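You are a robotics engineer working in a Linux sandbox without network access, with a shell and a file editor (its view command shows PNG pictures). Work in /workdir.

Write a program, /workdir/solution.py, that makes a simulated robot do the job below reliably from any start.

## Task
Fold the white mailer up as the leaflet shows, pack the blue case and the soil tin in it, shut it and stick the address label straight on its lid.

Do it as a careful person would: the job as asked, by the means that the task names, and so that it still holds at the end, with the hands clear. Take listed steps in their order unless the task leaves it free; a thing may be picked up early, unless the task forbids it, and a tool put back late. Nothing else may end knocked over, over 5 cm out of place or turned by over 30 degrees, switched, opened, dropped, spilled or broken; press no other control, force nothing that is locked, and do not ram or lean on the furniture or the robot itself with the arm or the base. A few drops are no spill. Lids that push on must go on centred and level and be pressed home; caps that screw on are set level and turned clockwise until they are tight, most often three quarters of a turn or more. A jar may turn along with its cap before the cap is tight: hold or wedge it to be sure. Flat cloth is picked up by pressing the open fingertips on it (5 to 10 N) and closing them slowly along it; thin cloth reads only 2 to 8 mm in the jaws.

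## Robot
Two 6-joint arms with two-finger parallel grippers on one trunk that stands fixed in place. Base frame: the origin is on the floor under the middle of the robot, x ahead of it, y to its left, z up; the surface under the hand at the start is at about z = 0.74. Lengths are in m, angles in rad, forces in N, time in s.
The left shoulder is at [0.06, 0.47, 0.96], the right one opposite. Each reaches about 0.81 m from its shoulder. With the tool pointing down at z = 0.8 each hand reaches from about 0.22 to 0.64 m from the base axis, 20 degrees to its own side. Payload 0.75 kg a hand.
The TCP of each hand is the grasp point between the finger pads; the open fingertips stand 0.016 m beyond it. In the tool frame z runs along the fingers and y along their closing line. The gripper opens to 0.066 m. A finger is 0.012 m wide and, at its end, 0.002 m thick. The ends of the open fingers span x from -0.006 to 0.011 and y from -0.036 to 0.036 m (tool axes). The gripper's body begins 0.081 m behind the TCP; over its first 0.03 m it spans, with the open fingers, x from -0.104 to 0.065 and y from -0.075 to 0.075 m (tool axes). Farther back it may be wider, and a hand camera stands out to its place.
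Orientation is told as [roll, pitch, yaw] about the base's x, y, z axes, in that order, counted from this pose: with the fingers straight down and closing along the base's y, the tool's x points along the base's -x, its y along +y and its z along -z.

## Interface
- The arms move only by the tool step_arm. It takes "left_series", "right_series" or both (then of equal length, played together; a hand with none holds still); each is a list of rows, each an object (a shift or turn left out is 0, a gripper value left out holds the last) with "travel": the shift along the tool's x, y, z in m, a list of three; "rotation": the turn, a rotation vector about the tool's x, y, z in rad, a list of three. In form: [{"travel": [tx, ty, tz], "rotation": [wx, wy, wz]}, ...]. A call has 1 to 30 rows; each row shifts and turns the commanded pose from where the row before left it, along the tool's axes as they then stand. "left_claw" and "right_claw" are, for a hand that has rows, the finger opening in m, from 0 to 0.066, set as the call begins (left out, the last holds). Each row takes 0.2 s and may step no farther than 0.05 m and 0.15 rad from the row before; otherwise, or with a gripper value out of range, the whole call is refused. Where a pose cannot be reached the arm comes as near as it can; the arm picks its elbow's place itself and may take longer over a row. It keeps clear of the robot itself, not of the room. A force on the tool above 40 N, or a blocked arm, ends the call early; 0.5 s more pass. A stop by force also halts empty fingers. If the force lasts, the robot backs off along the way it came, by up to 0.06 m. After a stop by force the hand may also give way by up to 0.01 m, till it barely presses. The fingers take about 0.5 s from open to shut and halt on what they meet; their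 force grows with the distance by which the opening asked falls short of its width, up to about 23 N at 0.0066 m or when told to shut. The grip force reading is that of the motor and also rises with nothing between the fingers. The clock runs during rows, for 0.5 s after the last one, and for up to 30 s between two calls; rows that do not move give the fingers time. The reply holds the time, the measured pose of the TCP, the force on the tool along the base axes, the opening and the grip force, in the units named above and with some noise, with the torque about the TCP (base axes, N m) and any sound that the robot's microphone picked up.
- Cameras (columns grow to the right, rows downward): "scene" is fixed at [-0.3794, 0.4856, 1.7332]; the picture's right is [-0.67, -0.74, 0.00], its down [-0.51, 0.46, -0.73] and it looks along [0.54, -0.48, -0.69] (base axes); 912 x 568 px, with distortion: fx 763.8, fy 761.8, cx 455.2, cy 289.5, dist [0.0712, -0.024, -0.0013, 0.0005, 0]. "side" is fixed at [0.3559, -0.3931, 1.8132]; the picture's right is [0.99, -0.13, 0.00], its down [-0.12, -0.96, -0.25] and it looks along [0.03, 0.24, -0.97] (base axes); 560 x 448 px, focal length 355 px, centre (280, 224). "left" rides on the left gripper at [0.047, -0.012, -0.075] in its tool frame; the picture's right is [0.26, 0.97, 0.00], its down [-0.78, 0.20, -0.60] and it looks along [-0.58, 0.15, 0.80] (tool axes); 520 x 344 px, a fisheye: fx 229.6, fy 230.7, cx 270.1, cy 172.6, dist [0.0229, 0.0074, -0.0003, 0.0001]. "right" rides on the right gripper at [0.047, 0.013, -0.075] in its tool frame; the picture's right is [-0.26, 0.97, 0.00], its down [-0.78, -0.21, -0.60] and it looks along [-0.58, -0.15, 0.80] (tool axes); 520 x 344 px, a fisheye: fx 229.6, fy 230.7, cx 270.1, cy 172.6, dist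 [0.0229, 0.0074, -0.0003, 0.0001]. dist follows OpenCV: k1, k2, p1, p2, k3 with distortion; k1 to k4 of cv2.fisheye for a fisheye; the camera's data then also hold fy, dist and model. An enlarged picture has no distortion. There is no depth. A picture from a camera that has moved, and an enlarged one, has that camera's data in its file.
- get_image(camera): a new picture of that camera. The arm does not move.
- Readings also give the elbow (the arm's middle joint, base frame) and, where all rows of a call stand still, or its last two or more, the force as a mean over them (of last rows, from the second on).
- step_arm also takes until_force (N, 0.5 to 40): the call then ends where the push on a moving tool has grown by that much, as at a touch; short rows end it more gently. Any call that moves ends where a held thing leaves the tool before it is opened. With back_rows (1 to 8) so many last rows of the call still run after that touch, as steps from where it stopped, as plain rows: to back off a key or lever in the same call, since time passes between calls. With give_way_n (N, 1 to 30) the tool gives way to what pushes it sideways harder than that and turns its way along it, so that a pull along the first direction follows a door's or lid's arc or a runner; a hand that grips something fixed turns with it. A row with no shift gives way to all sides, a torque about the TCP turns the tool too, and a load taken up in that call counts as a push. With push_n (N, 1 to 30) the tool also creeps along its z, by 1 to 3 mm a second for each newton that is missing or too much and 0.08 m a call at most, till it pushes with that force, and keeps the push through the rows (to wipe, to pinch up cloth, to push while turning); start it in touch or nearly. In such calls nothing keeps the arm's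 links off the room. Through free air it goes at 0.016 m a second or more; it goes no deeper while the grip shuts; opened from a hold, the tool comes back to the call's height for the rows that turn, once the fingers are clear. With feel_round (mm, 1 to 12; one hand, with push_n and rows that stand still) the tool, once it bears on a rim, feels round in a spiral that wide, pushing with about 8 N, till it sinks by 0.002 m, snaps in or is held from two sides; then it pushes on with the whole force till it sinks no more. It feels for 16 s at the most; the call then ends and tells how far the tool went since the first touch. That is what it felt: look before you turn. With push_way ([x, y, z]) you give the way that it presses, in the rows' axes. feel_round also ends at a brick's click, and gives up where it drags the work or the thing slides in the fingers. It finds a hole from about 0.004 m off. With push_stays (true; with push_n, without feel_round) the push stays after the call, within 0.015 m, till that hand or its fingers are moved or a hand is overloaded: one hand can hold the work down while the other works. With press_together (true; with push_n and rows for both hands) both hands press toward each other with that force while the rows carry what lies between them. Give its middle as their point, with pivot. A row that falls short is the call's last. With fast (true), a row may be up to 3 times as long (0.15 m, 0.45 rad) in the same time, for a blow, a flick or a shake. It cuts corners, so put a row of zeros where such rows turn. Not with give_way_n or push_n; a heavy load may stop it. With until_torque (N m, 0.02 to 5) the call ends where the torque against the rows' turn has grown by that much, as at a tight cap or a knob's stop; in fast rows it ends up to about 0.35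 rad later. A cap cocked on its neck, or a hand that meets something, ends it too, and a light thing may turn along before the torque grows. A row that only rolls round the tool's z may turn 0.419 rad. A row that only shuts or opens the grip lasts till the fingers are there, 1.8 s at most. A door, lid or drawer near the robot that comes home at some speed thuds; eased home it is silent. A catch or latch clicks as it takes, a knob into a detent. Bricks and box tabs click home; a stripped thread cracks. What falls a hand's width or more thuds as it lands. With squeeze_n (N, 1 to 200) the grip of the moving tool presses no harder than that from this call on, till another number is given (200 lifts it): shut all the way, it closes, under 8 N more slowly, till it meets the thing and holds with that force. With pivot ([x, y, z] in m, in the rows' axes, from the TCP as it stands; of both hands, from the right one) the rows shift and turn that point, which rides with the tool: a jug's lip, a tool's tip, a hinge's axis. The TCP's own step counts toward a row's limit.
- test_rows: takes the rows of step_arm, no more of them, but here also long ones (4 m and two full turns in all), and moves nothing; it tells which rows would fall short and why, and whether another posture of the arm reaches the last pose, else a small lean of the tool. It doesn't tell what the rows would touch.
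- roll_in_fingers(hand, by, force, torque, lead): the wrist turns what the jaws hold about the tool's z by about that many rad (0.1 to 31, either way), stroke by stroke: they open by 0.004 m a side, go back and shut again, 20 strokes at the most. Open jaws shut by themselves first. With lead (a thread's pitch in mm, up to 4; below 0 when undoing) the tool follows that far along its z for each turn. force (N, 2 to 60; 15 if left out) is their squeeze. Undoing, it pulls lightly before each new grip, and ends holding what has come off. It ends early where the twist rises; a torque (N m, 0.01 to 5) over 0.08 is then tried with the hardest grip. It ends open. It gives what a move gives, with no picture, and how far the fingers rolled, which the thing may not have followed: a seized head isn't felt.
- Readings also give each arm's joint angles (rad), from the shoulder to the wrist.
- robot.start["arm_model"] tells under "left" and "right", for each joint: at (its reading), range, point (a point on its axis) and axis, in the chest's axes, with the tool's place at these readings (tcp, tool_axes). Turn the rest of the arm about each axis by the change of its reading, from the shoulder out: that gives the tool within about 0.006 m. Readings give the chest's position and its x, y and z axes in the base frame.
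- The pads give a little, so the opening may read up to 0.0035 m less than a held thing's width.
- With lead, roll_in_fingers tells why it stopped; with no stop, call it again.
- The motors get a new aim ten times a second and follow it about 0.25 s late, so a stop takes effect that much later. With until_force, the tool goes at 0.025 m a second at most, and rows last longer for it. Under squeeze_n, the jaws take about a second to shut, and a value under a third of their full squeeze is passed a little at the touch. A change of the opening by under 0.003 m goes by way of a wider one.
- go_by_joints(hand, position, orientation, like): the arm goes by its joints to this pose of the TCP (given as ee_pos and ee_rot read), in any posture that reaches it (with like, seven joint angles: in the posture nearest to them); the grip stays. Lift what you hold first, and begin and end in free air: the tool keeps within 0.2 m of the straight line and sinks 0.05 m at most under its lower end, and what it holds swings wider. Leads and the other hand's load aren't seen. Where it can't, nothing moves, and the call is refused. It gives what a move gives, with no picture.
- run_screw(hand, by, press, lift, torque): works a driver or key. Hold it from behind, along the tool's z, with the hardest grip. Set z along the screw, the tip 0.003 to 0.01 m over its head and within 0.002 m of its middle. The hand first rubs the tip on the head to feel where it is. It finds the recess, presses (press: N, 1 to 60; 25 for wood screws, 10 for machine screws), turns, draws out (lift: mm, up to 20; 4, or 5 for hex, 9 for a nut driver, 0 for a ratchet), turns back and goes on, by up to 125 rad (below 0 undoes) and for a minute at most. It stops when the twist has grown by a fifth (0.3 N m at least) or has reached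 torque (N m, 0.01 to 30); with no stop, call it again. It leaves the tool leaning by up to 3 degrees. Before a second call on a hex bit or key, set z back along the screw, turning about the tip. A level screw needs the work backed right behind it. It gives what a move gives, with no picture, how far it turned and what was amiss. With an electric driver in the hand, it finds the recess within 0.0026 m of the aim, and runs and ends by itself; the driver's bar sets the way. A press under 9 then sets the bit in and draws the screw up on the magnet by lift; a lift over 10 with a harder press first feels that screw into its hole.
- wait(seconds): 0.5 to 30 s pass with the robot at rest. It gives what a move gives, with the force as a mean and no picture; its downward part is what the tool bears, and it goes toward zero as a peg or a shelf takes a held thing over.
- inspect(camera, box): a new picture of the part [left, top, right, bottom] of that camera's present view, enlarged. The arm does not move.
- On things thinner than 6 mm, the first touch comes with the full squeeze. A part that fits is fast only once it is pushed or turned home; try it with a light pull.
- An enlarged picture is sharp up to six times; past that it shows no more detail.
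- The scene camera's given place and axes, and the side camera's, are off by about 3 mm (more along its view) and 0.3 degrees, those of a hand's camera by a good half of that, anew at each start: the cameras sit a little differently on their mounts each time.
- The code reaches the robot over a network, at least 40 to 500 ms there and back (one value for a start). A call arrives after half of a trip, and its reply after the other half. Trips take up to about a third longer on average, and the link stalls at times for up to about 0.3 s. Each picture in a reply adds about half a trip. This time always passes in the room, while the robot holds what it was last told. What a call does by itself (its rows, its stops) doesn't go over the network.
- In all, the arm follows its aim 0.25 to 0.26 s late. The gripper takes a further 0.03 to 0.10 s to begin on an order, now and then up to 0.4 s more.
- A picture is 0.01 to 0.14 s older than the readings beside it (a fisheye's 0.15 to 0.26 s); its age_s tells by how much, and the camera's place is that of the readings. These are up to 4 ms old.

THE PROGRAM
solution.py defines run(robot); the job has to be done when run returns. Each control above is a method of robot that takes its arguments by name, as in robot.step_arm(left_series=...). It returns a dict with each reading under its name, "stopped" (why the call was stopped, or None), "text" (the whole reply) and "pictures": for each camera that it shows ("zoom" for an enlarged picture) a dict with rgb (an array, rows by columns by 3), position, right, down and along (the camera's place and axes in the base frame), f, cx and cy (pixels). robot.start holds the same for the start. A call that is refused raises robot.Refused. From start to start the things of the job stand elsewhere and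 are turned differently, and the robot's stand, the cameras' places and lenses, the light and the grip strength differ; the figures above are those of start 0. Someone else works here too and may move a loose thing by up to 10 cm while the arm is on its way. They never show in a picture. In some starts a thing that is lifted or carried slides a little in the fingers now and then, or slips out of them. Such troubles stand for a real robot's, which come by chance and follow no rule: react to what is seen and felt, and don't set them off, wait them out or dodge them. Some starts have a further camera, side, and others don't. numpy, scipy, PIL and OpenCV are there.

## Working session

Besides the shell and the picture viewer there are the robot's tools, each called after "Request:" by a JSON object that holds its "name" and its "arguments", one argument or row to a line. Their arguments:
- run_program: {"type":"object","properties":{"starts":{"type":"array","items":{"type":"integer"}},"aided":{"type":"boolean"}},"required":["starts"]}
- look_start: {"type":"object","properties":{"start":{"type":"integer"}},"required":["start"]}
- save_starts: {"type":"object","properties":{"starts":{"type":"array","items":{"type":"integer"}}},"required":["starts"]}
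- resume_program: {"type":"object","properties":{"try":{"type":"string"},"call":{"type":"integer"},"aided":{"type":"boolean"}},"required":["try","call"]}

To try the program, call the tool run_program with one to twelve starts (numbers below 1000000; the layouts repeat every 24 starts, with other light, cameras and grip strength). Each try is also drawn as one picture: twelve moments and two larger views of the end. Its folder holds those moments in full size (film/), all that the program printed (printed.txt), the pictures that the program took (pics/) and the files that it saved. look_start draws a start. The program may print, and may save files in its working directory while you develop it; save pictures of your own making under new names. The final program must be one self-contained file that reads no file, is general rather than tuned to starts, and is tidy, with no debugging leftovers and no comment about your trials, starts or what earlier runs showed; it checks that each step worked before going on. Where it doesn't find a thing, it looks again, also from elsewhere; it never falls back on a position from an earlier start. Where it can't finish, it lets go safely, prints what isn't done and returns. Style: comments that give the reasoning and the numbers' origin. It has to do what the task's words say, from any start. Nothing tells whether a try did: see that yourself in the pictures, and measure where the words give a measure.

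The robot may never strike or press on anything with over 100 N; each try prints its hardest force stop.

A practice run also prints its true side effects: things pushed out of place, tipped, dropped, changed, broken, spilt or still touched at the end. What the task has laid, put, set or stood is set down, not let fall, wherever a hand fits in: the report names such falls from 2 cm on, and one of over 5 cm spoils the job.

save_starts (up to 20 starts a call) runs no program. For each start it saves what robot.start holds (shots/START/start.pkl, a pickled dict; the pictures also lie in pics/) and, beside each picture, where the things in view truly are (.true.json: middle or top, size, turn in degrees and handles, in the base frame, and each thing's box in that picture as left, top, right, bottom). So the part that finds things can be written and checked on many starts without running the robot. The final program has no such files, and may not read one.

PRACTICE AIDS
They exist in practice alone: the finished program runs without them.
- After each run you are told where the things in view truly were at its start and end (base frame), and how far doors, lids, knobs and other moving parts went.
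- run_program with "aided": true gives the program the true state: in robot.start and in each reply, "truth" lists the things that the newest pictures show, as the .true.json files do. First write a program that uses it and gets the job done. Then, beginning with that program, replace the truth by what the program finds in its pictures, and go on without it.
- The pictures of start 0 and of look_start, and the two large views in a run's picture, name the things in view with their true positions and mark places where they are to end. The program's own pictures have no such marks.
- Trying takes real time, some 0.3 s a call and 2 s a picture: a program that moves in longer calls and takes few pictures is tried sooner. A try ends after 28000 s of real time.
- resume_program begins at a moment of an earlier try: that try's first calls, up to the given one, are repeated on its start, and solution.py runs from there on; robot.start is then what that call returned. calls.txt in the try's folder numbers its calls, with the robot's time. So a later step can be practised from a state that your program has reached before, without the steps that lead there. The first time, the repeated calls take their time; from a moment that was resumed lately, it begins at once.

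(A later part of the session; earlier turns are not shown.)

```bash
cd /workdir/dev; cat arm.py bot.py
```

```text
import numpy as np
from scipy.spatial.transform import Rotation

HANDS = ("left", "right")
DOWN = np.diag([-1.0, 1.0, -1.0])      # tool axes at roll = pitch = yaw = 0
JOINTS = [0, 1, 3, 4, 5, 6]            # the third reading belongs to no joint
TIP = np.array([2.5, 0.0, 16.0])       # middle of the fingertips in the tool frame, mm


def turn(w):
    """Rotation matrix of a rotation vector."""
    a = float(np.sqrt(w[0] * w[0] + w[1] * w[1] + w[2] * w[2]))
    if a < 1e-12:
        return np.eye(3)
    K = np.array([[0, -w[2], w[1]], [w[2], 0, -w[0]], [-w[1], w[0], 0]]) / a
    return np.eye(3) + np.sin(a) * K + (1 - np.cos(a)) * K @ K


def rotvec(R):
    return Rotation.from_matrix(R).as_rotvec()


def rx(deg): return turn([np.radians(deg), 0, 0])
def ry(deg): return turn([0, np.radians(deg), 0])
def rz(deg): return turn([0, 0, np.radians(deg)])


def lean(az, tilt, spin=0.0):
    """Tool axes: fingers `tilt` degrees off straight down toward azimuth `az`."""
    return rz(az) @ ry(-tilt) @ DOWN @ rz(spin)


class Arm:
    """Kinematics of one arm in mm, with its joint offsets and its friction."""

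    def __init__(self, start, hand):
        m = start["arm_model"][hand]
        chest = 1e3 * np.array(start["chest position"])
        self.hand = hand
        self.at = np.array(m["at"])[JOINTS]
        self.range = np.array(m["range"])[JOINTS]
        self.axis = np.array(m["axis"])[JOINTS]
        self.axis /= np.linalg.norm(self.axis, axis=1)[:, None]
        self.point = 1e3 * np.array(m["point"])[JOINTS] + chest
        self.tcp = 1e3 * np.array(m["tcp"]) + chest
        U, _, V = np.linalg.svd(np.array(m["tool_axes"]).T)
        self.axes = U @ V
        self.offset = np.zeros(6)
        self.lag_up = -np.array([6, 10, 7, 4, 3, 4]) * 1e-3
        self.lag_down = np.array([6, 11, 12, 4, 3, 4]) * 1e-3
        self.read(start)
        self.aim = self.told
        self.lead = np.zeros(6)
        self.goal = self.q.copy()
        self.claw = self.gap

    def fk(self, q, jacobian=False):
        R, t, axes, points = np.eye(3), np.zeros(3), [], []
        for a, c, d in zip(self.axis, self.point, q - self.at):
            Q = turn(a * d)
            axes.append(R @ a)
            points.append(R @ c + t)
            t, R = t + R @ (c - Q @ c), R @ Q
        p, R = R @ self.tcp + t, R @ self.axes
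        if not jacobian:
            return p, R
        axes = np.array(axes)
        return p, R, np.r_[np.cross(axes, p - np.array(points)).T, 200 * axes.T]

    def ik(self, p, R, q):
        """Joints near q for a pose, and by how many mm they miss it."""
        q = np.array(q, float)
        for _ in range(40):
            p1, R1, J = self.fk(q, True)
            e = np.r_[p - p1, 200 * rotvec(R @ R1.T)]
            if np.abs(e).max() < 0.01:
                break
            step = np.linalg.solve(J.T @ J + 4 * np.eye(6), J.T @ e)
            q += step * min(1.0, 0.3 / np.abs(step).max())
            q = np.clip(q, self.range[:, 0] + 0.01, self.range[:, 1] - 0.01)
        return q, float(np.linalg.norm(e))

    def read(self, reply):
        h = self.hand
        self.told = (1e3 * np.array(reply[h + "_ee_pos"]),
                     Rotation.from_euler("xyz", reply[h + "_ee_rot"]).as_matrix() @ DOWN)
        self.q = self.ik(*self.told, np.array(reply[h + "_joint angles"])[JOINTS])[0]
        self.gap = 1e3 * reply[h + "_finger_gap"]
        self.force = np.array(reply[h + "_wrist_force"])

    def pose(self):
        return self.fk(self.q + self.offset)

    def wanted(self):
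        return self.fk(self.goal + self.offset)
import sys; sys.path.insert(0,'/workdir/dev')
from arm import *
import pickle, time, cv2
from util import project
import geo,os
from scipy.spatial import cKDTree
np.set_printoptions(suppress=True,linewidth=200,precision=1)
STIFF=np.array([80,200,190,20,100,50.])
class Bot:
    def __init__(s,robot,state=None):
        s.r=robot; s.last=robot.start; s.calls=0
        if state:
            s.__dict__.update(state)
            for a in s.arm.values(): a.read(robot.start)
        else:
            s.arm={h:Arm(robot.start,h) for h in HANDS}
            s.cams={k:{a:b for a,b in v.items() if a!='rgb'} for k,v in robot.start['pictures'].items()}
            s.o=np.zeros(3); s.Rb=np.eye(3)
        s.pics=[]; s.st0=pickle.load(open('/workdir/shots/14/start.pkl','rb'))
    def save(s,name):
        pickle.dump({k:v for k,v in s.__dict__.items() if k not in('r','pics','last','st0')},open(name+'.pkl','wb'))
    def frame(s,x,y,yaw): s.o=np.array([x,y,740.]); s.Rb=rz(yaw)
    def reframe(s,say=False):
        T={t['name']:t for t in s.last['truth']};m=T['white mailer'];P=[(0,0)];W=[m['centre'][:2]]
        for n,p in(('left outer wall',(-93,0)),('right outer wall',(93,0)),('front wall',(0,-59)),('back wall',(0,59))):
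            if 'white mailer '+n in T: P.append(p);W.append(T['white mailer '+n]['pivot'][:2])
        P=np.array(P)@[1,1j];W=np.array(W)@[1e3,1e3j]
        e=((W-W.mean())*np.conj(P-P.mean())).sum()+4000*np.exp(1j*np.radians(m['yaw']));e/=abs(e);o=W.mean()-e*P.mean()
        s.frame(o.real,o.imag,np.degrees(np.angle(e)))
        if say: print(f'frame {o.real:.1f} {o.imag:.1f} {np.degrees(np.angle(e)):.1f}')
    def tip(s,h,pt=TIP,wanted=False):
        p,R=s.arm[h].wanted() if wanted else s.arm[h].pose()
        return s.Rb.T@(p+R@pt-s.o),s.Rb.T@R
    def line(s,h,keys,pt,step,rstep):
        p,R=s.tip(h,pt,True); out=[]
        for k in keys:
            q,Q=(k if isinstance(k,tuple) and len(k)==2 else (k,R)); q=np.array(q,float)
            w=rotvec(R.T@Q); n=max(1,int(np.ceil(max(np.linalg.norm(q-p)/step,np.linalg.norm(w)/rstep)-1e-6)))
            out+=[(p+(q-p)*i/n,R@turn(w*i/n)) for i in range(1,n+1)]; p,R=q,Q
        return out
    def go(s,step=30,rstep=.11,hold=0,claw={},pt={},learn=False,kw={},push={},**t):
        for h,F in push.items(): s.arm[h].push=s.Rb@np.array(F,float)
        paths={}
        for h,keys in t.items():
            if not isinstance(keys,list): keys=[keys]
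            k=np.array(pt.get(h,TIP),float)
            paths[h]=[(s.o+s.Rb@(p-R@k),s.Rb@R) for p,R in s.line(h,keys,k,step,rstep)]
        n=max(len(v) for v in paths.values())
        Q={}
        for h,v in paths.items():
            a=s.arm[h]; q=a.goal+a.offset; L=[q]
            for p,R in v:
                q,miss=a.ik(p,R,q); L.append(q)
                if miss>1: print('MISS',h,round(miss),s.Rb.T@(p-s.o)); raise SystemExit
            L=np.array(L)-a.offset
            u=np.linspace(0,len(v),n+1)[1:]
            L=np.array([np.interp(u,np.arange(len(L)),L[:,j]) for j in range(6)]).T
            Q[h]=np.r_[L,[L[-1]]*hold] if hold else L
        s.check(Q,claw)
        s.play(Q,claw,learn,kw); s.save(f'c{s.calls}')
    def check(s,Q,claw):
        n=len(next(iter(Q.values()))); hh=tb=1e3
        for i in range(n):
            C={}
            for h,a in s.arm.items():
                C[h]=geo.cloud(*a.fk((Q[h][i] if h in Q else a.q)+a.offset),claw.get(h,a.claw))
                tb=min(tb,C[h][:sum(len(v) for v in geo.BODY.values()),2].min()-740)
            hh=min(hh,cKDTree(C['left']).query(C['right'],distance_upper_bound=30)[0].min())
        if hh<12 or tb<6: print(f'  !! hands {hh:.0f} table {tb:.0f}')
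        if hh<5 or tb<0: raise SystemExit
    def play(s,Q,claw={},learn=False,kw={}):
        rows={};info={}
        for h,L in Q.items():
            a=s.arm[h]; at=a.q.copy(); lead=a.lead.copy(); aims=[]; way=np.zeros(6)
            for q in L:
                d=q-at; up=d>7e-4; dn=d<-7e-4
                lead=np.where(up,-a.lag_up,np.where(dn,-a.lag_down,lead))
                way=np.where(up,np.maximum(way,0)+d,np.where(dn,np.minimum(way,0)+d,way))
                at=np.where(up|dn,q,at); aims.append(a.fk(q+lead+a.fk(q,True)[2][:3].T@getattr(a,'push',np.zeros(3))/1e3/STIFF))
            rows[h]=aims; a.lead=lead; a.goal=L[-1].copy(); info[h]=way
        # split rows that are too long
        cur={h:s.arm[h].aim for h in Q}; out={h:[] for h in Q}
        for i in range(len(next(iter(rows.values())))):
            m=1
            for h in Q:
                p,R=cur[h];q,T=rows[h][i]; m=max(m,int(np.ceil(max(np.linalg.norm(q-p)/49,np.linalg.norm(rotvec(R.T@T))/.148))))
            for h in Q:
                p,R=cur[h];q,T=rows[h][i]; w=rotvec(R.T@T)/m
                for k in range(m):
                    out[h].append({'travel':((R@turn(w*k)).T@(q-p)/m/1e3).tolist(),'rotation':w.tolist()})
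                cur[h]=rows[h][i]
        n=len(next(iter(out.values())))
        for i in range(0,n,30):
            args=dict(kw)
            for h in Q:
                args[h+'_series']=out[h][i:i+30]
                if h in claw: args[h+'_claw']=claw[h]/1e3; s.arm[h].claw=claw[h]
            s.last=s.r.step_arm(**args); s.calls+=1
            for a in s.arm.values(): a.read(s.last)
            if s.last['stopped']:
                print('STOP',s.last['stopped'])
                for h in Q: a=s.arm[h]; a.aim=a.told; a.goal=a.q.copy(); a.lead[:]=0
                if 'held thing' in s.last['stopped']:
                    import re; k=int(re.search(r'row (\d+)',s.last['stopped'])[1])+i
                    k=min(int(k*len(next(iter(Q.values())))/n),len(next(iter(Q.values())))-1)
                    return s.play({h:L[k:] for h,L in Q.items()},claw,learn,kw)
                if 'until_force' not in kw: s.show('stopped'); raise SystemExit
                return
            for l in s.last['text'].split('\n'):
                if not l.startswith(('t:','left_','right_','chest','left joints','right joints')): print('   >>',l)
                if 'out of reach' in l: s.show('short'); raise SystemExit
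        for h in Q:
            a=s.arm[h]; a.aim=cur[h]
            if learn:
                e=a.q-(a.goal+a.lead); w=info[h]
                a.lag_up=np.where(w>.01,.5*a.lag_up+.5*e,a.lag_up); a.lag_down=np.where(w<-.01,.5*a.lag_down+.5*e,a.lag_down)
    def show(s,tag='',hs=HANDS,pt={}):
        o=f'{s.calls} t{s.last["t"]} {tag}'
        for h in hs:
            k=np.array(pt.get(h,TIP),float);p=s.tip(h,k)[0]
            o+=f' | {h[0]} {p.round().astype(int)} e{(p-s.tip(h,k,True)[0]).round().astype(int)} F{(s.Rb.T@s.arm[h].force).round().astype(int)} g{s.arm[h].gap:.1f}'
        print((o+' ||'+s.truth()).replace('  ',' ').replace('[ ','['))
    def truth(s):
        o=''
        for t in s.last.get('truth',[]):
            n=t['name']
            if n=='white mailer':
                o+=f' box{(s.Rb.T@(1e3*np.array(t["centre"])-s.o)).round().astype(int)}{t["yaw"]:.0f}'+(f' tilt{t["tilt"]}' if t['tilt'] else '')
            elif 'now' in t and abs(t['now'])>.5: o+=' '+''.join(w[0] for w in n.split()[2:]).upper()+f'={t["now"]:.0f}'
        return o
    def snap(s,cam='scene',at=(0,30,40),size=260):
        if cam in HANDS:
            r=s.r.get_image(camera=cam); im=r['pictures'][cam]['rgb']
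        else:
            c=s.cams[cam]; P=(s.o+s.Rb@np.array(at,float))/1e3; u=project(c,P); k=c['f']*size/1e3/np.linalg.norm(P-c['position'])
            r=s.r.inspect(camera=cam,box=[int(max(0,u[0]-k)),int(max(0,u[1]-k*.62)),int(u[0]+k),int(u[1]+k*.62)]); im=r['pictures']['zoom']['rgb']
        s.calls+=1; s.add(im); s.save(f'c{s.calls}')
    def add(s,im):
        im=cv2.resize(im,(512,322),interpolation=cv2.INTER_AREA).copy(); cv2.putText(im,str(s.calls),(3,14),0,.5,(255,255,0)); s.pics.append(im)
        P=s.pics+[np.zeros_like(im)]*(-len(s.pics)%3)
        cv2.imwrite('/workdir/snap.png',np.vstack([np.hstack(P[i:i+3]) for i in range(0,len(P),3)])[...,::-1])
def start14(robot):
    b=Bot(robot); b.frame(324,5,-89.2)
    b.arm['left'].offset=np.radians([1.04,.9,-1.23,-3.68,1.57,-2.31]); b.arm['right'].offset=np.radians([-1.16,-.34,.47,3.25,-.28,.74])
    return b
def fing(sg,gap): return np.array([2.5,sg*(gap/2+1),16.])

def arc(c,u,r,a0,a1,n=None):
    n=n or int(abs(a1-a0)/12)+1
    return [np.array(c)+r*(np.cos(a)*np.array(u)+np.sin(a)*np.array([0,0,1])) for a in np.radians(np.linspace(a0,a1,n+1))[1:]]
def resume(robot,run,name):
    import glob
    if isinstance(name,int): name=f'c{name}'
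    return Bot(robot,pickle.load(open(glob.glob(f'/workdir/runs/{run}_*/{name}.pkl')[0],'rb')))
def handzoom(b,h,pt,half=45):
    c=b.cams[h]; a=b.arm[h]; p,R=Arm(b.st0,h).told
    u=project(c,(p+R@pt)/1e3)
    r=b.r.inspect(camera=h,box=[int(u[0]-half),int(u[1]-half),int(u[0]+half),int(u[1]+half)]); b.calls+=1
    b.add(r['pictures']['zoom']['rgb'][100:420])

def tool(z,y,big=None):
    """tool axes from finger direction z and (about) closing line y; big: side the big mount should be on"""
    z=np.array(z,float);z/=np.linalg.norm(z);y=np.array(y,float);y=y-z*(y@z);y/=np.linalg.norm(y);x=np.cross(y,z)
    if big is not None and x@big>0: x,y=-x,-y
    return np.c_[x,y,z]
def dirv(az,tilt): return lean(az,tilt)[:,2]
def tipof(R,toward,gap): return fing(1 if R[:,1]@np.array(toward,float)>0 else -1,gap)
X,Y,Z=np.eye(3)
def ang(b,name):
    v=[t['now'] for t in b.last['truth'] if t['name']=='white mailer '+name]
    return v[0] if v else np.nan

def pinch(b,h,at,out,angle,big,release=True,shut=53,twist=0):
    out=np.array(out,float);ax=np.cross(out,Z);H=[h]
    R0=turn(-ax*np.radians(2.4))@tool(-Z,out,big)
    hi={h:tipof(R0,-out,66)};p=np.array(at,float)-out*62.5+(3.7 if h=='right' else 2.8)*Z
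    b.go(**{h:[(p+40*Z,R0)]},claw={h:66},pt=hi,push={h:(0,0,0)})
    b.go(**{h:p+4*Z},pt=hi,step=12)
    b.go(**{h:p},pt=hi,step=2,push={h:(0,0,-11)},hold=1)
    hi={h:tipof(R0,-out,57)}
    b.go(**{h:p},pt=hi,step=2,claw={h:shut},hold=2)
    R1=turn(ax*np.radians(angle))@turn(out*np.radians(twist))@R0
    b.go(**{h:(p,R1)},pt=hi,rstep=.1); b.show('up',H,hi)
    if release: unpinch(b,h)
def unpinch(b,h):
    p,R=b.tip(h,TIP,True)
    b.go(**{h:p+3*Z},push={h:(0,0,0)},claw={h:min(66,b.arm[h].gap+8)},hold=1)
    b.go(**{h:p+3*Z-40*R[:,2]+10*Z},step=15)
def wall(th,r,off=0,x=0): return np.array([x,59,1.5])+rx(th)@[0,r,-off]
def both(b,h,out,tag):
    g=b.arm[h].gap;R=b.tip(h)[1]
    print(b.calls,tag,'in',b.tip(h,tipof(R,-out,g))[0],'edge',b.tip(h,tipof(R,out,g))[0],'g',round(g,1),'F',b.arm[h].force[2],b.truth())
def eargrip(th,phi,beta,r=16,y=30,sg=1):
    """tip place and tool axes for a grip on the right back ear: wall angle th, ear angle phi, tool beta degrees up the wall"""
    W=rx(th);E=W@ry(-phi);b_=np.radians(beta)
    p=np.array([90,59,1.5])+E@[r,y,0]
    return p,tool(-E@[np.cos(b_),np.sin(b_),0],E@Z,big=sg*E@Y)
```

```bash
cd /workdir/dev; cat geo.py fold.py seq.py
```

```text
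from arm import *
from scipy.spatial import cKDTree
def boxpts(x,y,z,d=9):
    g=[np.linspace(a,b,max(2,int((b-a)/d)+1)) for a,b in(x,y,z)]
    P=np.stack(np.meshgrid(*g,indexing='ij'),-1).reshape(-1,3)
    return P[((P==P.min(0))|(P==P.max(0))).any(1)]
BODY={'rail':boxpts((-20,25),(-76,76),(-99,-73)),'plate':boxpts((-35,32),(-50,50),(-104,-97)),'cam':boxpts((45,66),(-22,22),(-94,-71)),
 'mount':boxpts((-110,-35),(-26,26),(-137,-94)),'motor':boxpts((-35,20),(-22,22),(-215,-99))}
def finger(gap,sg):
    P=[]
    for d in np.arange(0,90,4.):
        s=min(d/66,1)
        for x in np.linspace(-3.5-24.5*s,8.5+20.5*s,3+int(s*5)):
            for y in(6*d/73,2+min(24*d/51,24)): P.append([x,sg*(gap/2+y),16-d])
    return np.array(P)
def parts(gap): return dict(BODY,fp=finger(gap,1),fm=finger(gap,-1))
def cloud(p,R,gap): return p+np.vstack(list(parts(gap).values()))@R.T
def armcloud(a,q,gap):
    p,R=a.fk(q); Rr,t=np.eye(3),np.zeros(3);pts=[]
    for ax,c,d in zip(a.axis,a.point,q-a.at):
        Q=turn(ax*d);pts.append(Rr@c+t);t,Rr=t+Rr@(c-Q@c),Rr@Q
    return cloud(p,R,gap),np.linspace(pts[2],pts[4],12)
# card: name -> (parent, hinge point, hinge axis, polygon) for the right half; mirrored for the left
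def panels(A):
    """A: angles by short names FW BW L T  and per side (R/L): FE BE OW WT IW LW"""
    out={}
    def sub(T,c,ax,a):
        Q=turn(np.array(ax,float)*np.radians(a));c=np.array([*c,1.5]);return T[0]@Q,T[0]@(c-Q@c)+T[1]
    def put(n,T,poly): out[n]=(T,np.array(poly,float))
    I=(np.eye(3),np.zeros(3));g=lambda k:A.get(k,0)
    put('floor',I,[(-93,-59),(93,-59),(93,59),(-93,59)])
    F=sub(I,(0,-59),(-1,0,0),g('FW'));B=sub(I,(0,59),(1,0,0),g('BW'));L=sub(B,(0,117),(1,0,0),g('L'));T=sub(L,(0,231.5),(1,0,0),g('TF'))
    put('FW',F,[(-91.5,-59),(-91.5,-117.3),(91.5,-117.3),(91.5,-59)]);put('BW',B,[(-91.5,59),(91.5,59),(91.5,117),(-91.5,117)])
    put('L',L,[(-83.5,117),(83.5,117),(83.5,231.5),(-83.5,231.5)]);put('TF',T,[(-78.5,231.5),(78.5,231.5),(78.5,270),(65,284.5),(-65,284.5),(-78.5,270)])
    for n,s in(('R',1),('L',-1)):
        m=lambda P,sy=1:[(s*x,sy*y) for x,y in P];ax=(0,-s,0)
        ear=[(90,62),(146.3,66),(146.3,99.3),(121,113.5),(90,115.3)]
        put(n+'FE',sub(F,(s*90,0),ax,g(n+'FE')),m(ear,-1));put(n+'BE',sub(B,(s*90,0),ax,g(n+'BE')),m(ear))
        put(n+'LW',sub(L,(s*82.5,0),ax,g(n+'LW')),m([(82.5,120),(99,126),(114,140),(132.5,168.5),(132.5,208.5),(82.5,225.5)]))
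        O=sub(I,(s*93,0),ax,g(n+'OW'));W=sub(O,(s*151,0),ax,g(n+'WT'));N=sub(W,(s*158,0),ax,g(n+'IW'))
        put(n+'OW',O,m([(93,-60.8),(151,-60.8),(151,60.8),(93,60.8)]));put(n+'WT',W,m([(151,-57),(158,-57),(158,57),(151,57)]))
        put(n+'IW',N,m([(158,-57),(216,-53.8),(216,53.8),(158,57)]))
    return out
def sdist(panel,P):
    """distance of points from a panel's 3 mm slab"""
    (R,t),poly=panel;Q=(P-t)@R;a=poly;b=np.roll(poly,-1,0);e=b-a
    u=np.clip(((Q[:,None,:2]-a)*e).sum(2)/(e*e).sum(1),0,1);d=np.linalg.norm(Q[:,None,:2]-a-u[...,None]*e,axis=2).min(1)
    cr=e[:,0]*(Q[:,None,1]-a[:,1])-e[:,1]*(Q[:,None,0]-a[:,0]);ins=(cr>=0).all(1)|(cr<=0).all(1)
    return np.hypot(np.where(ins,0,d),Q[:,2]-1.5)-1.5
def near(p,R,gap,A,lim=6):
    o=[];pn=panels(A)
    for k,P in parts(gap).items():
        P=p+P@R.T
        if P[:,2].min()<lim+3 and k[0]!='f' or P[:,2].min()<-1: o.append(f'{k}-table {P[:,2].min():.0f}')
        for n,x in pn.items():
            d=sdist(x,P)
            if d.min()<lim: o.append(f'{k}-{n} {d.min():.0f}'+(f'@{16-((P[d.argmin()]-p)@R)[2]:.0f}' if k[0]=='f' else ''))
    return ', '.join(o)
def draw(scenes,path='/tmp/v.png',k=.75):
    import cv2
    rows=[]
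    for A,hands in scenes:
        col=[]
        for M in(np.array([[1,0,0],[0,-1,0.]]),np.array([[1,0,0],[0,0,-1.]]),np.array([[0,1,0],[0,0,-1.]])):
            top=M[1,1]!=0;im=np.full((300 if top else 200,400,3),255,np.uint8);o=np.array([200,170 if top else 190])
            f=lambda P:(o+k*P@M.T).astype(np.int32)
            for (R,t),poly in panels(A).values(): cv2.polylines(im,[f(np.c_[poly,np.full(len(poly),1.5)]@R.T+t)],True,(0,0,0))
            for (p,R,g),c in zip(hands,((255,0,0),(0,0,255))):
                for P in parts(g).values(): cv2.polylines(im,[cv2.convexHull(f(p+P@R.T))],True,c)
            col.append(im)
        rows.append(np.vstack(col))
    cv2.imwrite(path,np.hstack(rows))
from bot import *
SG={'right':1,'left':-1}; OTHER={'right':'left','left':'right'}
class Dry(Bot):
    """no robot: prints clearances of every move"""
    def __init__(s,x,y,yaw):
        class R: start=pickle.load(open('/workdir/shots/14/start.pkl','rb'))
        Bot.__init__(s,R); s.frame(x,y,yaw); s.A={}; s.dry=True; s.acc=None
    def save(s,n): pass
    def reframe(s,*a): pass
    def check(s,Q,claw): pass
    def snap(s,*a,**k): pass
    def play(s,Q,claw={},learn=False,kw={}):
        if s.acc is None: s.acc=dict(hh=99,el=180,w5=180,w6=0,x=999,hit={})
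        c=s.acc
        for h,g in claw.items(): s.arm[h].claw=s.arm[h].gap=g
        for i in range(len(next(iter(Q.values())))):
            C={}
            for h,a in s.arm.items():
                if h in Q: a.q=Q[h][i].copy(); a.goal=a.q.copy()
                p,R=s.tip(h,np.zeros(3)); C[h]=geo.cloud(p,R,a.claw)
                if h in Q and hasattr(s,'sweep'): s.sweep.append(C[h])
                if h in Q:
                    d=np.degrees(a.q); c['el']=min(c['el'],d[2]);c['w5']=min(c['w5'],abs(d[4]));c['w6']=max(c['w6'],abs(d[5]),abs(d[3]))
                    c['x']=min(c['x'],geo.cloud(*a.pose(),a.claw)[:,0].min())
                pn=geo.panels(s.A)
                for k,P in geo.parts(a.claw).items():
                    P=p+P@R.T
                    if k[0]=='f': P=P[((P-p)@R)[:,2]<4]
                    else: c['hit'][h[0]+' low']=min(c['hit'].get(h[0]+' low',999),P[:,2].min())
                    if P[:,2].min()>240: continue
                    for n,x in pn.items():
                        if n in getattr(s,'skip',()): continue
                        d=geo.sdist(x,P).min()
                        if d<5: kk=f'{h[0]} {k}-{n}'; c['hit'][kk]=min(c['hit'].get(kk,9),d)
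            c['hh']=min(c['hh'],cKDTree(C['left']).query(C['right'],distance_upper_bound=99)[0].min())
    def show(s,tag='',*a,**k):
        if s.acc: c=s.acc; print(tag,' '.join(f'{k}={v:.0f}' for k,v in c.items() if k!='hit'),'|',', '.join(f'{k} {v:.0f}' for k,v in c['hit'].items() if 'low' not in k or v<45))
        s.acc=None
def corner(R,toward,gap):
    """lower corner of the fingertip that lies toward a direction"""
    p=tipof(R,toward,gap); p[0]=2.5-6*np.clip(R[2,0]/.1,-1,1); return p
def FLAP(n):
    s=1 if n[0]=='R' else -1
    if n=='TF': return np.array([48,231.5,1.5]),Y,53.
    x,y,L={'FE':(90,-82,56.3),'BE':(90,82,56.3),'IW':(158,0,58.),'LW':(82.5,183,50.)}[n[1:]]
    return np.array([s*x,y,1.5]),s*X,L
ZT={'right':3.7,'left':2.8}
def upright(out,big,tilt=0,twist=0,toward=None):
    """closing line along out; tilt>0: body leans outward; twist: body leans along the hinge toward `toward`"""
    ax=np.cross(out,Z); w=np.cross(Z,toward)*np.radians(twist) if twist else np.zeros(3)
    return turn(-ax*np.radians(tilt))@turn(w)@tool(-Z,out,big)
def lift(b,h,n,*a):
    for dt in(0,-.7,.7,-1.4):
        if lift1(b,h,n,*a,dt=dt): return
        b.reframe()
    raise SystemExit
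def lift1(b,h,n,big,toward,tw0=0,tw1=0,angle=36,dt=0):
    c,out,L=FLAP(n); gap=min(66,L+11); t0=np.degrees(2.8/(gap+2))+dt; H=[h]
    R0=upright(out,big,t0,tw0,toward); hi={h:corner(R0,-out,gap)}; p=c+out*(L-gap+3); p[2]=ZT[h]
    b.go(**{h:[(p+65*Z,R0),p+25*Z]},claw={h:gap},pt=hi,push={h:(0,0,0)})
    b.go(**{h:p+4*Z},pt=hi,step=12)
    b.go(**{h:p},pt=hi,step=2,push={h:(0,0,-11)},hold=1)
    hi={h:corner(R0,-out,gap-9)};dry=hasattr(b,'dry')
    b.go(**{h:p},pt=hi,step=2,claw={h:gap-(9 if dry else 26)},hold=4,kw={'squeeze_n':6.5}); g=b.arm[h].gap
    b.arm[h].claw=g
    b.go(**{h:(p,upright(out,big,t0-angle,tw1,toward))},pt=hi,rstep=.1); b.show(f'up {n} g{g:.1f}',H,hi); ok=b.arm[h].gap>gap-20
    p,R=b.tip(h,TIP,True)
    b.go(**{h:p+3*Z},push={h:(0,0,0)},claw={h:min(66,b.arm[h].gap+8)},hold=1,kw={'squeeze_n':200})
    b.go(**{h:[p+3*Z-25*R[:,2]+10*Z,(p+55*Z,R0)]},step=15)
    if hasattr(b,'dry'): b.A[n]=12
    return ok
def hold(b,h,p,az,tilt,flip=0,gap=40,F=10,up=70):
    R=lean(az,tilt,flip); k={h:corner(R,R[:,1],gap)*[1,0,1]}; p=np.array([*p,ZT[h]])
    b.go(**{h:[(p+up*Z,R),p+8*Z]},claw={h:gap},pt=k,push={h:(0,0,0)})
    b.go(**{h:p},pt=k,step=4,push={h:(0,0,-F)},hold=1)
def unhold(b,h,to=None,up=70):
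    p=b.tip(h,TIP,True)[0]
    b.go(**{h:[p+10*Z,p+up*Z]+([to] if to else [])},push={h:(0,0,0)})
def fold(b,h,n,big,toward,tw=0,to=172,dwell=0,t1=25,rest=88):
    c,out,L=FLAP(n); H=[h]; gap=50; r=L-9
    Rr=lambda t:upright(out,big,t,tw,toward); R=Rr(10); lo={h:corner(R,out,gap)}; e=c+out*(L+7); e[2]=ZT[h]-2
    b.skip=(n,)
    b.go(**{h:[(e+65*Z,R),e+8*Z]},claw={h:gap},pt=lo,push={h:(0,0,0)})
    b.go(**{h:e+Z*.5},pt=lo,step=4,hold=1)
    b.go(**{h:[c+out*(L-3)+Z*.5]+arc(c,out,L-4,4,45)+arc(c,out,r,45,80)},pt=lo,step=9)
    P=arc(c,out,r,80,to); lo={h:corner(R,out,26)}
    b.go(**{h:[P[0],P[0]]+[(p,Rr(10+(t1-10)*(i+1)/len(P))) for i,p in enumerate(P)]},pt=lo,step=12,hold=dwell*5,claw={h:26}); b.show('fold '+n,H,lo)
    P=arc(c,out,r+3,to,80)
    b.go(**{h:P+[P[-1]+25*Z+10*out]},pt=lo,step=20)
    if hasattr(b,'dry'): b.A[n]=rest
    b.skip=()
def drag(b,x,y,yaw):
    for k in range(3):
        y0=np.degrees(np.arctan2(b.Rb[1,0],b.Rb[0,0])); g=1 if hasattr(b,'dry') else 1.25
        if abs(yaw-y0)<2 and np.hypot(x-b.o[0],y-b.o[1])<7: return
        drag1(b,b.o[0]+g*(x-b.o[0]),b.o[1]+g*(y-b.o[1]),y0+g*(yaw-y0))
def drag1(b,x,y,yaw,d=138,F=5):
    y0=np.degrees(np.arctan2(b.Rb[1,0],b.Rb[0,0])); Q=rz(yaw-y0); t=b.Rb.T@(np.array([x,y,740.])-b.o)
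    R={h:lean(90+SG[h]*60,10) for h in HANDS}; k={h:corner(R[h],R[h][:,1],24)*[1,0,1] for h in HANDS}
    if abs(yaw-y0)>.1: pass
    p={h:np.array([SG[h]*d,0,ZT[h]]) for h in HANDS}; D={h:Q@p[h]+t-p[h] for h in HANDS}
    b.go(**{h:[(p[h]+75*Z+SG[h]*15*X,R[h]),p[h]+8*Z] for h in HANDS},claw={h:24 for h in HANDS},push={h:(0,0,0) for h in HANDS},pt=k)
    b.go(**p,step=4,push={h:(0,0,-F) for h in HANDS},hold=1,pt=k)
    b.go(**{h:(p[h]+D[h],Q@R[h]) for h in HANDS},step=8,rstep=.06,push={h:D[h]/max(np.linalg.norm(D[h]),5)*3-F*Z for h in HANDS},hold=1,pt=k); b.show('drag',pt=k)
    b.go(**{h:[p[h]+D[h]+10*Z,p[h]+D[h]+75*Z+SG[h]*15*X] for h in HANDS},push={h:(0,0,0) for h in HANDS},pt=k)
    if hasattr(b,'dry'): b.frame(x,y,yaw)
    b.reframe()
def curl(b,h,dwell=3):
    s=SG[h];out=s*X;n=h[0].upper()+'IW';b.skip=(n,);H=[h]
    R=upright(out,Y,10);lo={h:corner(R,out,50)};P=lambda *a:[np.array([s*x,0,z+ZT[h]-3.]) for x,z in a]
    b.go(**{h:[(P((223,66))[0],R)]+P((223,9))},claw={h:50},pt=lo,push={h:(0,0,0)})
    b.go(**{h:P((223,1.5))},pt=lo,step=4,hold=1)
    b.go(**{h:P((213,2),(205,18),(196,30))},pt=lo,step=9);b.show('c1',H,lo)
    b.go(**{h:[(P((180,26))[0],upright(out,Y,3)),(P((160,20))[0],upright(out,Y,-12))]},pt=lo,step=9,hold=3);b.show('c2',H,lo)
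    b.go(**{h:[(P((148,52))[0],upright(out,Y,0))]},pt=lo,step=12);b.show('c2b',H,lo)
    lo={h:corner(R,out,26)};p=P((148,52),(148,52),(124,68),(112,55))
    b.go(**{h:[(q,upright(out,Y,t)) for q,t in zip(p,(0,0,5,10))]},pt=lo,step=12,claw={h:26});b.show('c3',H,lo)
    b.go(**{h:P((108,35),(110,13))},pt=lo,step=12,hold=dwell*5);b.show('c4',H,lo)
    b.go(**{h:P((108,40),(125,75),(150,110))},pt=lo,step=20);b.show('c5',H,lo)
    b.skip=()
from fold import *
def park(b,h,y=20): b.go(**{h:((SG[h]*200,y,140),upright(SG[h]*X,Y,20))},step=45)
def parks(b,y=20): b.go(**{h:((SG[h]*200,y,140),upright(SG[h]*X,Y,20)) for h in HANDS},step=45)
def part1(b):
    parks(b); drag(b,310,-12,-106); parks(b); b.show('dragged')
    lift(b,'right','TF',-X,X,10,10); b.reframe()
    lift(b,'right','RLW',Y,-Y,10,28,31); b.reframe()
    lift(b,'right','RBE',Y,-Y,0,12); b.reframe(); park(b,'right',100)
    hold(b,'left',(-55,145),0,27,180); b.reframe()
    fold(b,'right','TF',-X,X,28,t1=15,dwell=1)
    fold(b,'right','RLW',Y,-Y,5,dwell=1)
    unhold(b,'left',up=15);hold(b,'left',(-55,88),0,27,180,up=15); b.reframe()
    fold(b,'right','RBE',Y,-Y,0,to=155)
    unhold(b,'left'); park(b,'right'); b.show('end')
def part2(b):
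    drag(b,303,-8,-79); park(b,'right'); b.show('dragged')
    lift(b,'left','LLW',Y,-Y,10,28,31); b.reframe()
    lift(b,'left','LBE',Y,-Y,0,12); b.reframe(); park(b,'left',100)
    hold(b,'right',(25,150),180,27,180); b.reframe()
    fold(b,'left','LLW',Y,-Y,0,dwell=1,t1=33)
    unhold(b,'right',up=15);hold(b,'right',(27,85),180,27,180,up=15); b.reframe()
    fold(b,'left','LBE',Y,-Y,0,to=155)
    unhold(b,'right'); park(b,'right'); b.show('end')
def part3(b):
    drag(b,350,-15,-90); parks(b);b.show('dragged')
    for h,S,x in(('right','R',-55),('left','L',27)):
        s=SG[h];o=OTHER[h]
        lift(b,h,S+'FE',Y,-Y); b.reframe()
        lift(b,h,S+'IW',Y,-Y); b.reframe(); park(b,h)
        hold(b,o,(x,-86),90-s*90,27,180); b.reframe()
        fold(b,h,S+'FE',Y,-Y,0,to=155);park(b,h)
        unhold(b,o,up=15);hold(b,o,(x if s>0 else 45,0),90-s*90,27,180,up=15); b.reframe()
        curl(b,h)
        unhold(b,o);park(b,h);park(b,o)
if __name__=='__main__':
    b=Dry(324,5,-89);part1(b);part2(b);part3(b)
```

View /workdir/start0/pics/000_scene.png

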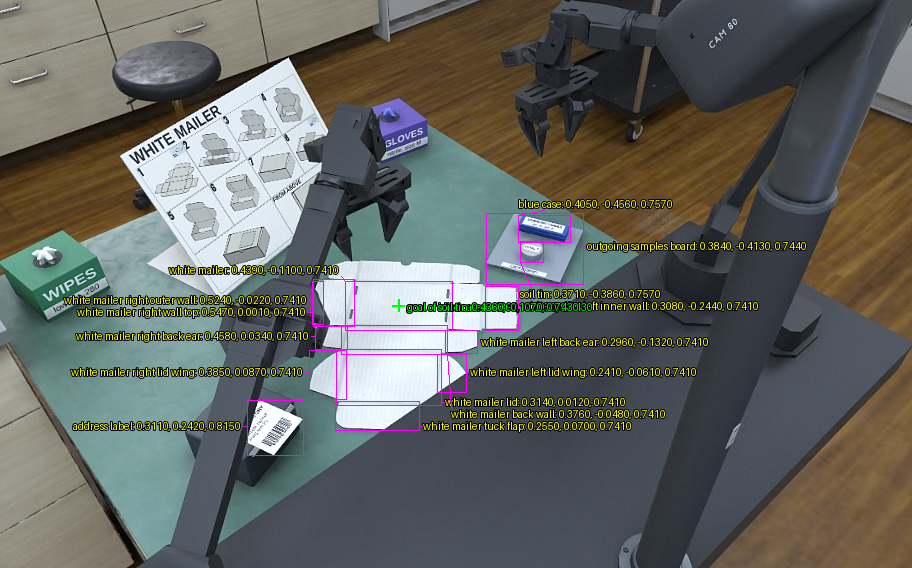

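```bash
cd /workdir; cat runs/038_start14/printed.txt | tail -30; ls runs/038_start14 runs/038_start14/film; cat dev/util.py dev/fit0.py dev/kin0.py
```

```text
133 t254.6 dragged | l [-200  20 141] e[0 0 1] F[1 4 0] g23.9 | r [201 19 140] e[1 -1 0] F[-2 3 -1] g24.4 || box[0 0 2]-90 RWT=1 LBE=80 RBE=80
138 t263.2 up RFE g58.2 | r [84 -81  4] e[1 1 0] F[6 -1 19] g56.2 || box[0 1 2]-90 RFE=39 RWT=1 RBE=80 LBE=80
145 t275.0 up RIW g58.0 | r [154  0  4] e[1 0 1] F[6 -3 20] g56.7 || box[-1 1 2]-91 RIW=31 RWT=7 RFE=14 RBE=80 LBE=80
154 t295.0 fold RFE | r [48 -81 21] e[1 1 -1] F[0 0 1] g26.0 || box[0 0 2]-91 RFE=159 RIW=9 RBE=80
162 t307.6 c1 | r [202  4 30] e[6 4 -1] F[5 0 -1] g50.7 || box[1 0 1]-91 RIW=28 RWT=12 LBE=80 RBE=80
163 t309.8 c2 | r [161  3 22] e[1 3 2] F[5 -2 2] g50.2 || box[1 0 1]-91 RIW=83 RWT=12 RBE=80 LBE=80 RFE=81
164 t311.1 c2b | r [152  2 49] e[4 2 -4] F[-1 3 -2] g50.2 || box[1 0 1]-91 RIW=63 RWT=8 ROW=26 LBE=80 RBE=80 RFE=81
STOP stopped in row 8 (left hand): the force on the tool passed its limit at 40 N (the readings are from after the stop); the commanded pose is now the measured one
165 t313.8 stopped | l [-53  1  6] e[-2 2 0] F[0 1 0] g39.8 | r [120  5 57] e[0 0 0] F[2 -1 2] g26.3 || box[-8 2 1]-91 RIW=78 RWT=8 ROW=30 LBE=80 RBE=80 RFE=81
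runs/038_start14:
c133.pkl
c134.pkl
c135.pkl
c136.pkl
c137.pkl
c138.pkl
c139.pkl
c140.pkl
c141.pkl
c142.pkl
c143.pkl
c144.pkl
c145.pkl
c146.pkl
c147.pkl
c148.pkl
c149.pkl
c150.pkl
c151.pkl
c152.pkl
c153.pkl
c154.pkl
c155.pkl
c156.pkl
c157.pkl
c158.pkl
c159.pkl
c160.pkl
c161.pkl
c162.pkl
c163.pkl
c164.pkl
calls.txt
film
film.png
printed.txt
solution.py

runs/038_start14/film:
00_251s.png
01_251s.png
02_267s.png
03_267s.png
04_267s.png
05_284s.png
06_284s.png
07_300s.png
08_300s.png
09_300s.png
10_314s.png
11_314s.png
import json, numpy as np, cv2
from PIL import Image
def load(path):
    path=path[:-4] if path.endswith('.png') else path
    c=json.load(open(path+'.json'))
    for k in ('position','right','down','along','dist'):
        if k in c: c[k]=np.array(c[k],float)
    c['rgb']=np.array(Image.open(path+'.png').convert('RGB'))
    return c
def project(c,P):
    P=np.asarray(P,float)-c['position']
    x=P@c['right'];y=P@c['down'];z=P@c['along']
    f=c['f'];fy=c.get('fy',f);m=c.get('model')
    if m=='fisheye':
        r=np.hypot(x,y)+1e-12;th=np.arctan2(r,z);k=c['dist']
        td=th*(1+k[0]*th**2+k[1]*th**4+k[2]*th**6+k[3]*th**8)
        u=x/r*td;v=y/r*td
    else:
        u=x/z;v=y/z
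        if m=='radial':
            k1,k2,p1,p2,k3=c['dist'];r2=u*u+v*v;g=1+k1*r2+k2*r2**2+k3*r2**3
            u,v=u*g+2*p1*u*v+p2*(r2+2*u*u),v*g+p1*(r2+2*v*v)+2*p2*u*v
    return np.stack([f*u+c['cx'],fy*v+c['cy']],-1)
def rectify(c,o,ex,ey,xr,yr,res):
    xs=np.arange(xr[0],xr[1],res);ys=np.arange(yr[1],yr[0],-res)
    X,Y=np.meshgrid(xs,ys)
    P=np.asarray(o)+X[...,None]*np.asarray(ex)+Y[...,None]*np.asarray(ey)
    uv=project(c,P).astype(np.float32)
    return cv2.remap(c['rgb'],uv[...,0],uv[...,1],cv2.INTER_LINEAR)
import sys; sys.path.insert(0,'/workdir/dev')
from util import *
from lib0 import *
from scipy.optimize import least_squares
from scipy.ndimage import map_coordinates
HALF=[(0,284.5),(56.5,284.5),(65,282.8),(72,278),(76.8,271),(78.5,262.5),(78.5,233),(83.5,233),(83.5,225.5),(132.5,208.5),(132.5,168.5),(127,159),(121,149),(114,140),(107,132),(99,126),(92,122),(83.5,120),None,
 (91.5,115.3),(121,113.5),(146.3,99.3),(146.3,66),None,(153.3,60.8),(153.3,57),(216,53.8),(216,43),None,(216,19),(216,-19),None,(216,-43),(216,-53.8),(153.3,-57),(153.3,-60.8),None,
 (146.3,-66),(146.3,-99.3),(121,-113.5),(91.5,-115.3),None,(91.5,-117.3),(11,-117.3)]
def samples(step=6):
    P=[];N=[]
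    for sg in(1,-1):
        for a,b in zip(HALF,HALF[1:]):
            if a is None or b is None: continue
            a=np.array(a,float);b=np.array(b,float);L=np.linalg.norm(b-a)
            if L<7: continue
            t=(b-a)/L;n=np.array([-t[1],t[0]]);k=max(1,int(L/step))
            for i in range(k):
                q=a+(b-a)*(i+.5)/k;P.append([sg*q[0],q[1],0]);N.append([sg*n[0],n[1],0])
    return np.array(P)/1e3,np.array(N,float)
def moved(c,x):
    d=dict(c);Q=expm(x[3:]);d['position']=c['position']+x[:3]
    for k in('right','down','along'): d[k]=Q@c[k]
    return d
def fitcam(c,o,yaw,draw=None):
    P,N=samples();Rz=expm([0,0,yaw]);P=P@Rz.T+o;N=N@Rz.T
    rgb=c['rgb'].astype(np.float32);W=cv2.GaussianBlur(rgb[...,0],(0,0),.7)
    x=np.zeros(6)
    for rng in(25,14,8,4,3):
        d=moved(c,x);u=project(d,P);n=project(d,P+N*1e-3)-u
        T=np.c_[-N[:,1],N[:,0],N[:,2]];t=project(d,P+T*1e-3)-u;t/=np.linalg.norm(t,axis=1)[:,None]
        m=np.c_[t[:,1],-t[:,0]];m*=np.sign((m*n).sum(1))[:,None]
        s=np.arange(-rng-4,rng+4.01,.25);q=u[:,None]+s[None,:,None]*m[:,None]
        prof=map_coordinates(W,[q[...,1],q[...,0]],order=1,cval=np.nan)
        g=prof[:,:-8]-prof[:,8:];g=np.nan_to_num(g);g[:,:12]=0;g[:,-12:]=0
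        i=g.argmax(1);e=u+s[i+4][:,None]*m;out=e+4*m
        col=np.stack([map_coordinates(rgb[...,k],[out[:,1],out[:,0]],order=1) for k in range(3)],1)
        ok=(g.max(1)>25)&(col[:,1]>col[:,0]*1.08)&(col[:,1]>45)&((P-d['position'])@d['along']>0.01)
        f=lambda x:((project(moved(c,x),P[ok])-e[ok])*m[ok]).sum(1)
        r=least_squares(lambda x:np.r_[f(x),x[:3]/.03,x[3:]/.15],x,loss='cauchy',f_scale=max(.5,rng/6),x_scale=[.01]*3+[.03]*3);x=r.x
    res=f(x)
    if draw:
        im=cv2.resize(c['rgb'],None,fx=2,fy=2)
        for a in project(c,P): cv2.circle(im,tuple((a*2+.5).astype(int).tolist()),1,(0,0,255),-1)
        for a,k in zip(project(moved(c,x),P),ok): cv2.circle(im,tuple((a*2+.5).astype(int).tolist()),2,(255,0,0) if k else (255,255,0),-1)
        Image.fromarray(im).save(draw)
    return x,ok.sum(),np.median(abs(res))
if __name__=='__main__':
    st,log=pickle.load(open(sys.argv[1],'rb'));o=[float(sys.argv[2]),float(sys.argv[3]),.743];yaw=np.radians(float(sys.argv[4]))
    out=[]
    for k,e in enumerate(log):
        h=e['h'];c=e['img']['pictures'][h]
        x,n,r=fitcam(c,o,yaw,f'/tmp/f{k}.png')
        p=np.array(e['img'][h+'_ee_pos'] if h+'_ee_pos' in e['img'] else e['last'][h+'_ee_pos'])
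        dt=x[:3]+(expm(x[3:])-np.eye(3))@(p-c['position'])
        R=rpy2R(e['last'][h+'_ee_rot'])
        print(k,h,n,round(r,2),'dTCP',np.round(dt*1e3,1),'drot',np.round(np.degrees(x[3:]),1),'in tool',np.round(R.T@dt*1e3,1),np.round(np.degrees(R.T@x[3:]),1))
        out.append((h,e['last'][h+'_joint angles'],p,R,dt,x[3:],n,r))
    pickle.dump((st['arm_model'],out),open(sys.argv[1].replace('log','fit'),'wb'))
import sys; sys.path.insert(0,'/workdir/dev')
from lib0 import *
from scipy.optimize import least_squares
J=[0,1,3,4,5,6]
def fk(m,q,full=False):
    R=np.eye(3);t=np.zeros(3);ax=[];pt=[]
    for j,qq in zip(J,q):
        a=np.array(m['axis'][j]);a/=np.linalg.norm(a);c=np.array(m['point'][j]);Q=expm(a*(qq-m['at'][j]))
        ax.append(R@a);pt.append(R@c+t+[0,0,.96])
        t=t+R@(c-Q@c);R=R@Q
    U,_,V=np.linalg.svd(np.array(m['tool_axes']).T)
    out=R@np.array(m['tcp'])+t+[0,0,.96],R@U@V
    return out+(np.array(ax),np.array(pt)) if full else out
if __name__=='__main__':
    M,out=pickle.load(open(sys.argv[1],'rb'))
    np.set_printoptions(suppress=True,linewidth=200)
    for h in('left','right'):
        D=[e for e in out if e[0]==h and e[6]>70];m=M[h]
        print('fk err',np.round([np.abs(fk(m,np.array(e[1])[J])[0]-e[2]).max()*1e3 for e in D],1))
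        for mode in(0,1,2,3):
            def f(x):
                r=[]
                for _,q,p,R,dt,dw,n,_ in D:
                    q=np.array(q)[J];p0,R0_,ax,pt=fk(m,q,True)
                    d=x[:6].copy()
                    if mode>=2:
                        g=np.array([0,0,-1.]);com=[(pt[2],.6),(pt[4],.5),((p0+pt[4])/2,.8)]
                        tq=np.array([sum(w*np.cross(c-pt[j],g)@ax[j] for c,w in com[max(0,min(j-1,2)):]) for j in range(6)])
                        d+=x[12:18]*tq
                    p1,R1=fk(m,q+d)
                    if mode>=1: p1=p1+R1@x[6:9];R1=R1@expm(x[9:12])
                    if mode>=3: p1=p1+x[18:21]
                    r.append(np.r_[(p1-p0-dt)*1e3,np.degrees(rv(R1@R0_.T)-dw)*3])
                return np.array(r)
            x=least_squares(lambda x:np.r_[f(x).ravel(),x[:6],x[6:9]*300,x[9:12]*200,x[12:18]*5,x[18:]*100],np.zeros(21)).x
            r=f(x);print(h,mode,'off',np.round(np.degrees(x[:6]),2),'tool',np.round(x[6:9]*1e3,1),np.round(np.degrees(x[9:12]),2),'sag',np.round(x[12:18],3),np.round(x[18:]*1e3,1),'rms',np.round(r.std(0)/[1,1,1,3,3,3],2))
        print(np.round(r/[1,1,1,3,3,3],1))
```

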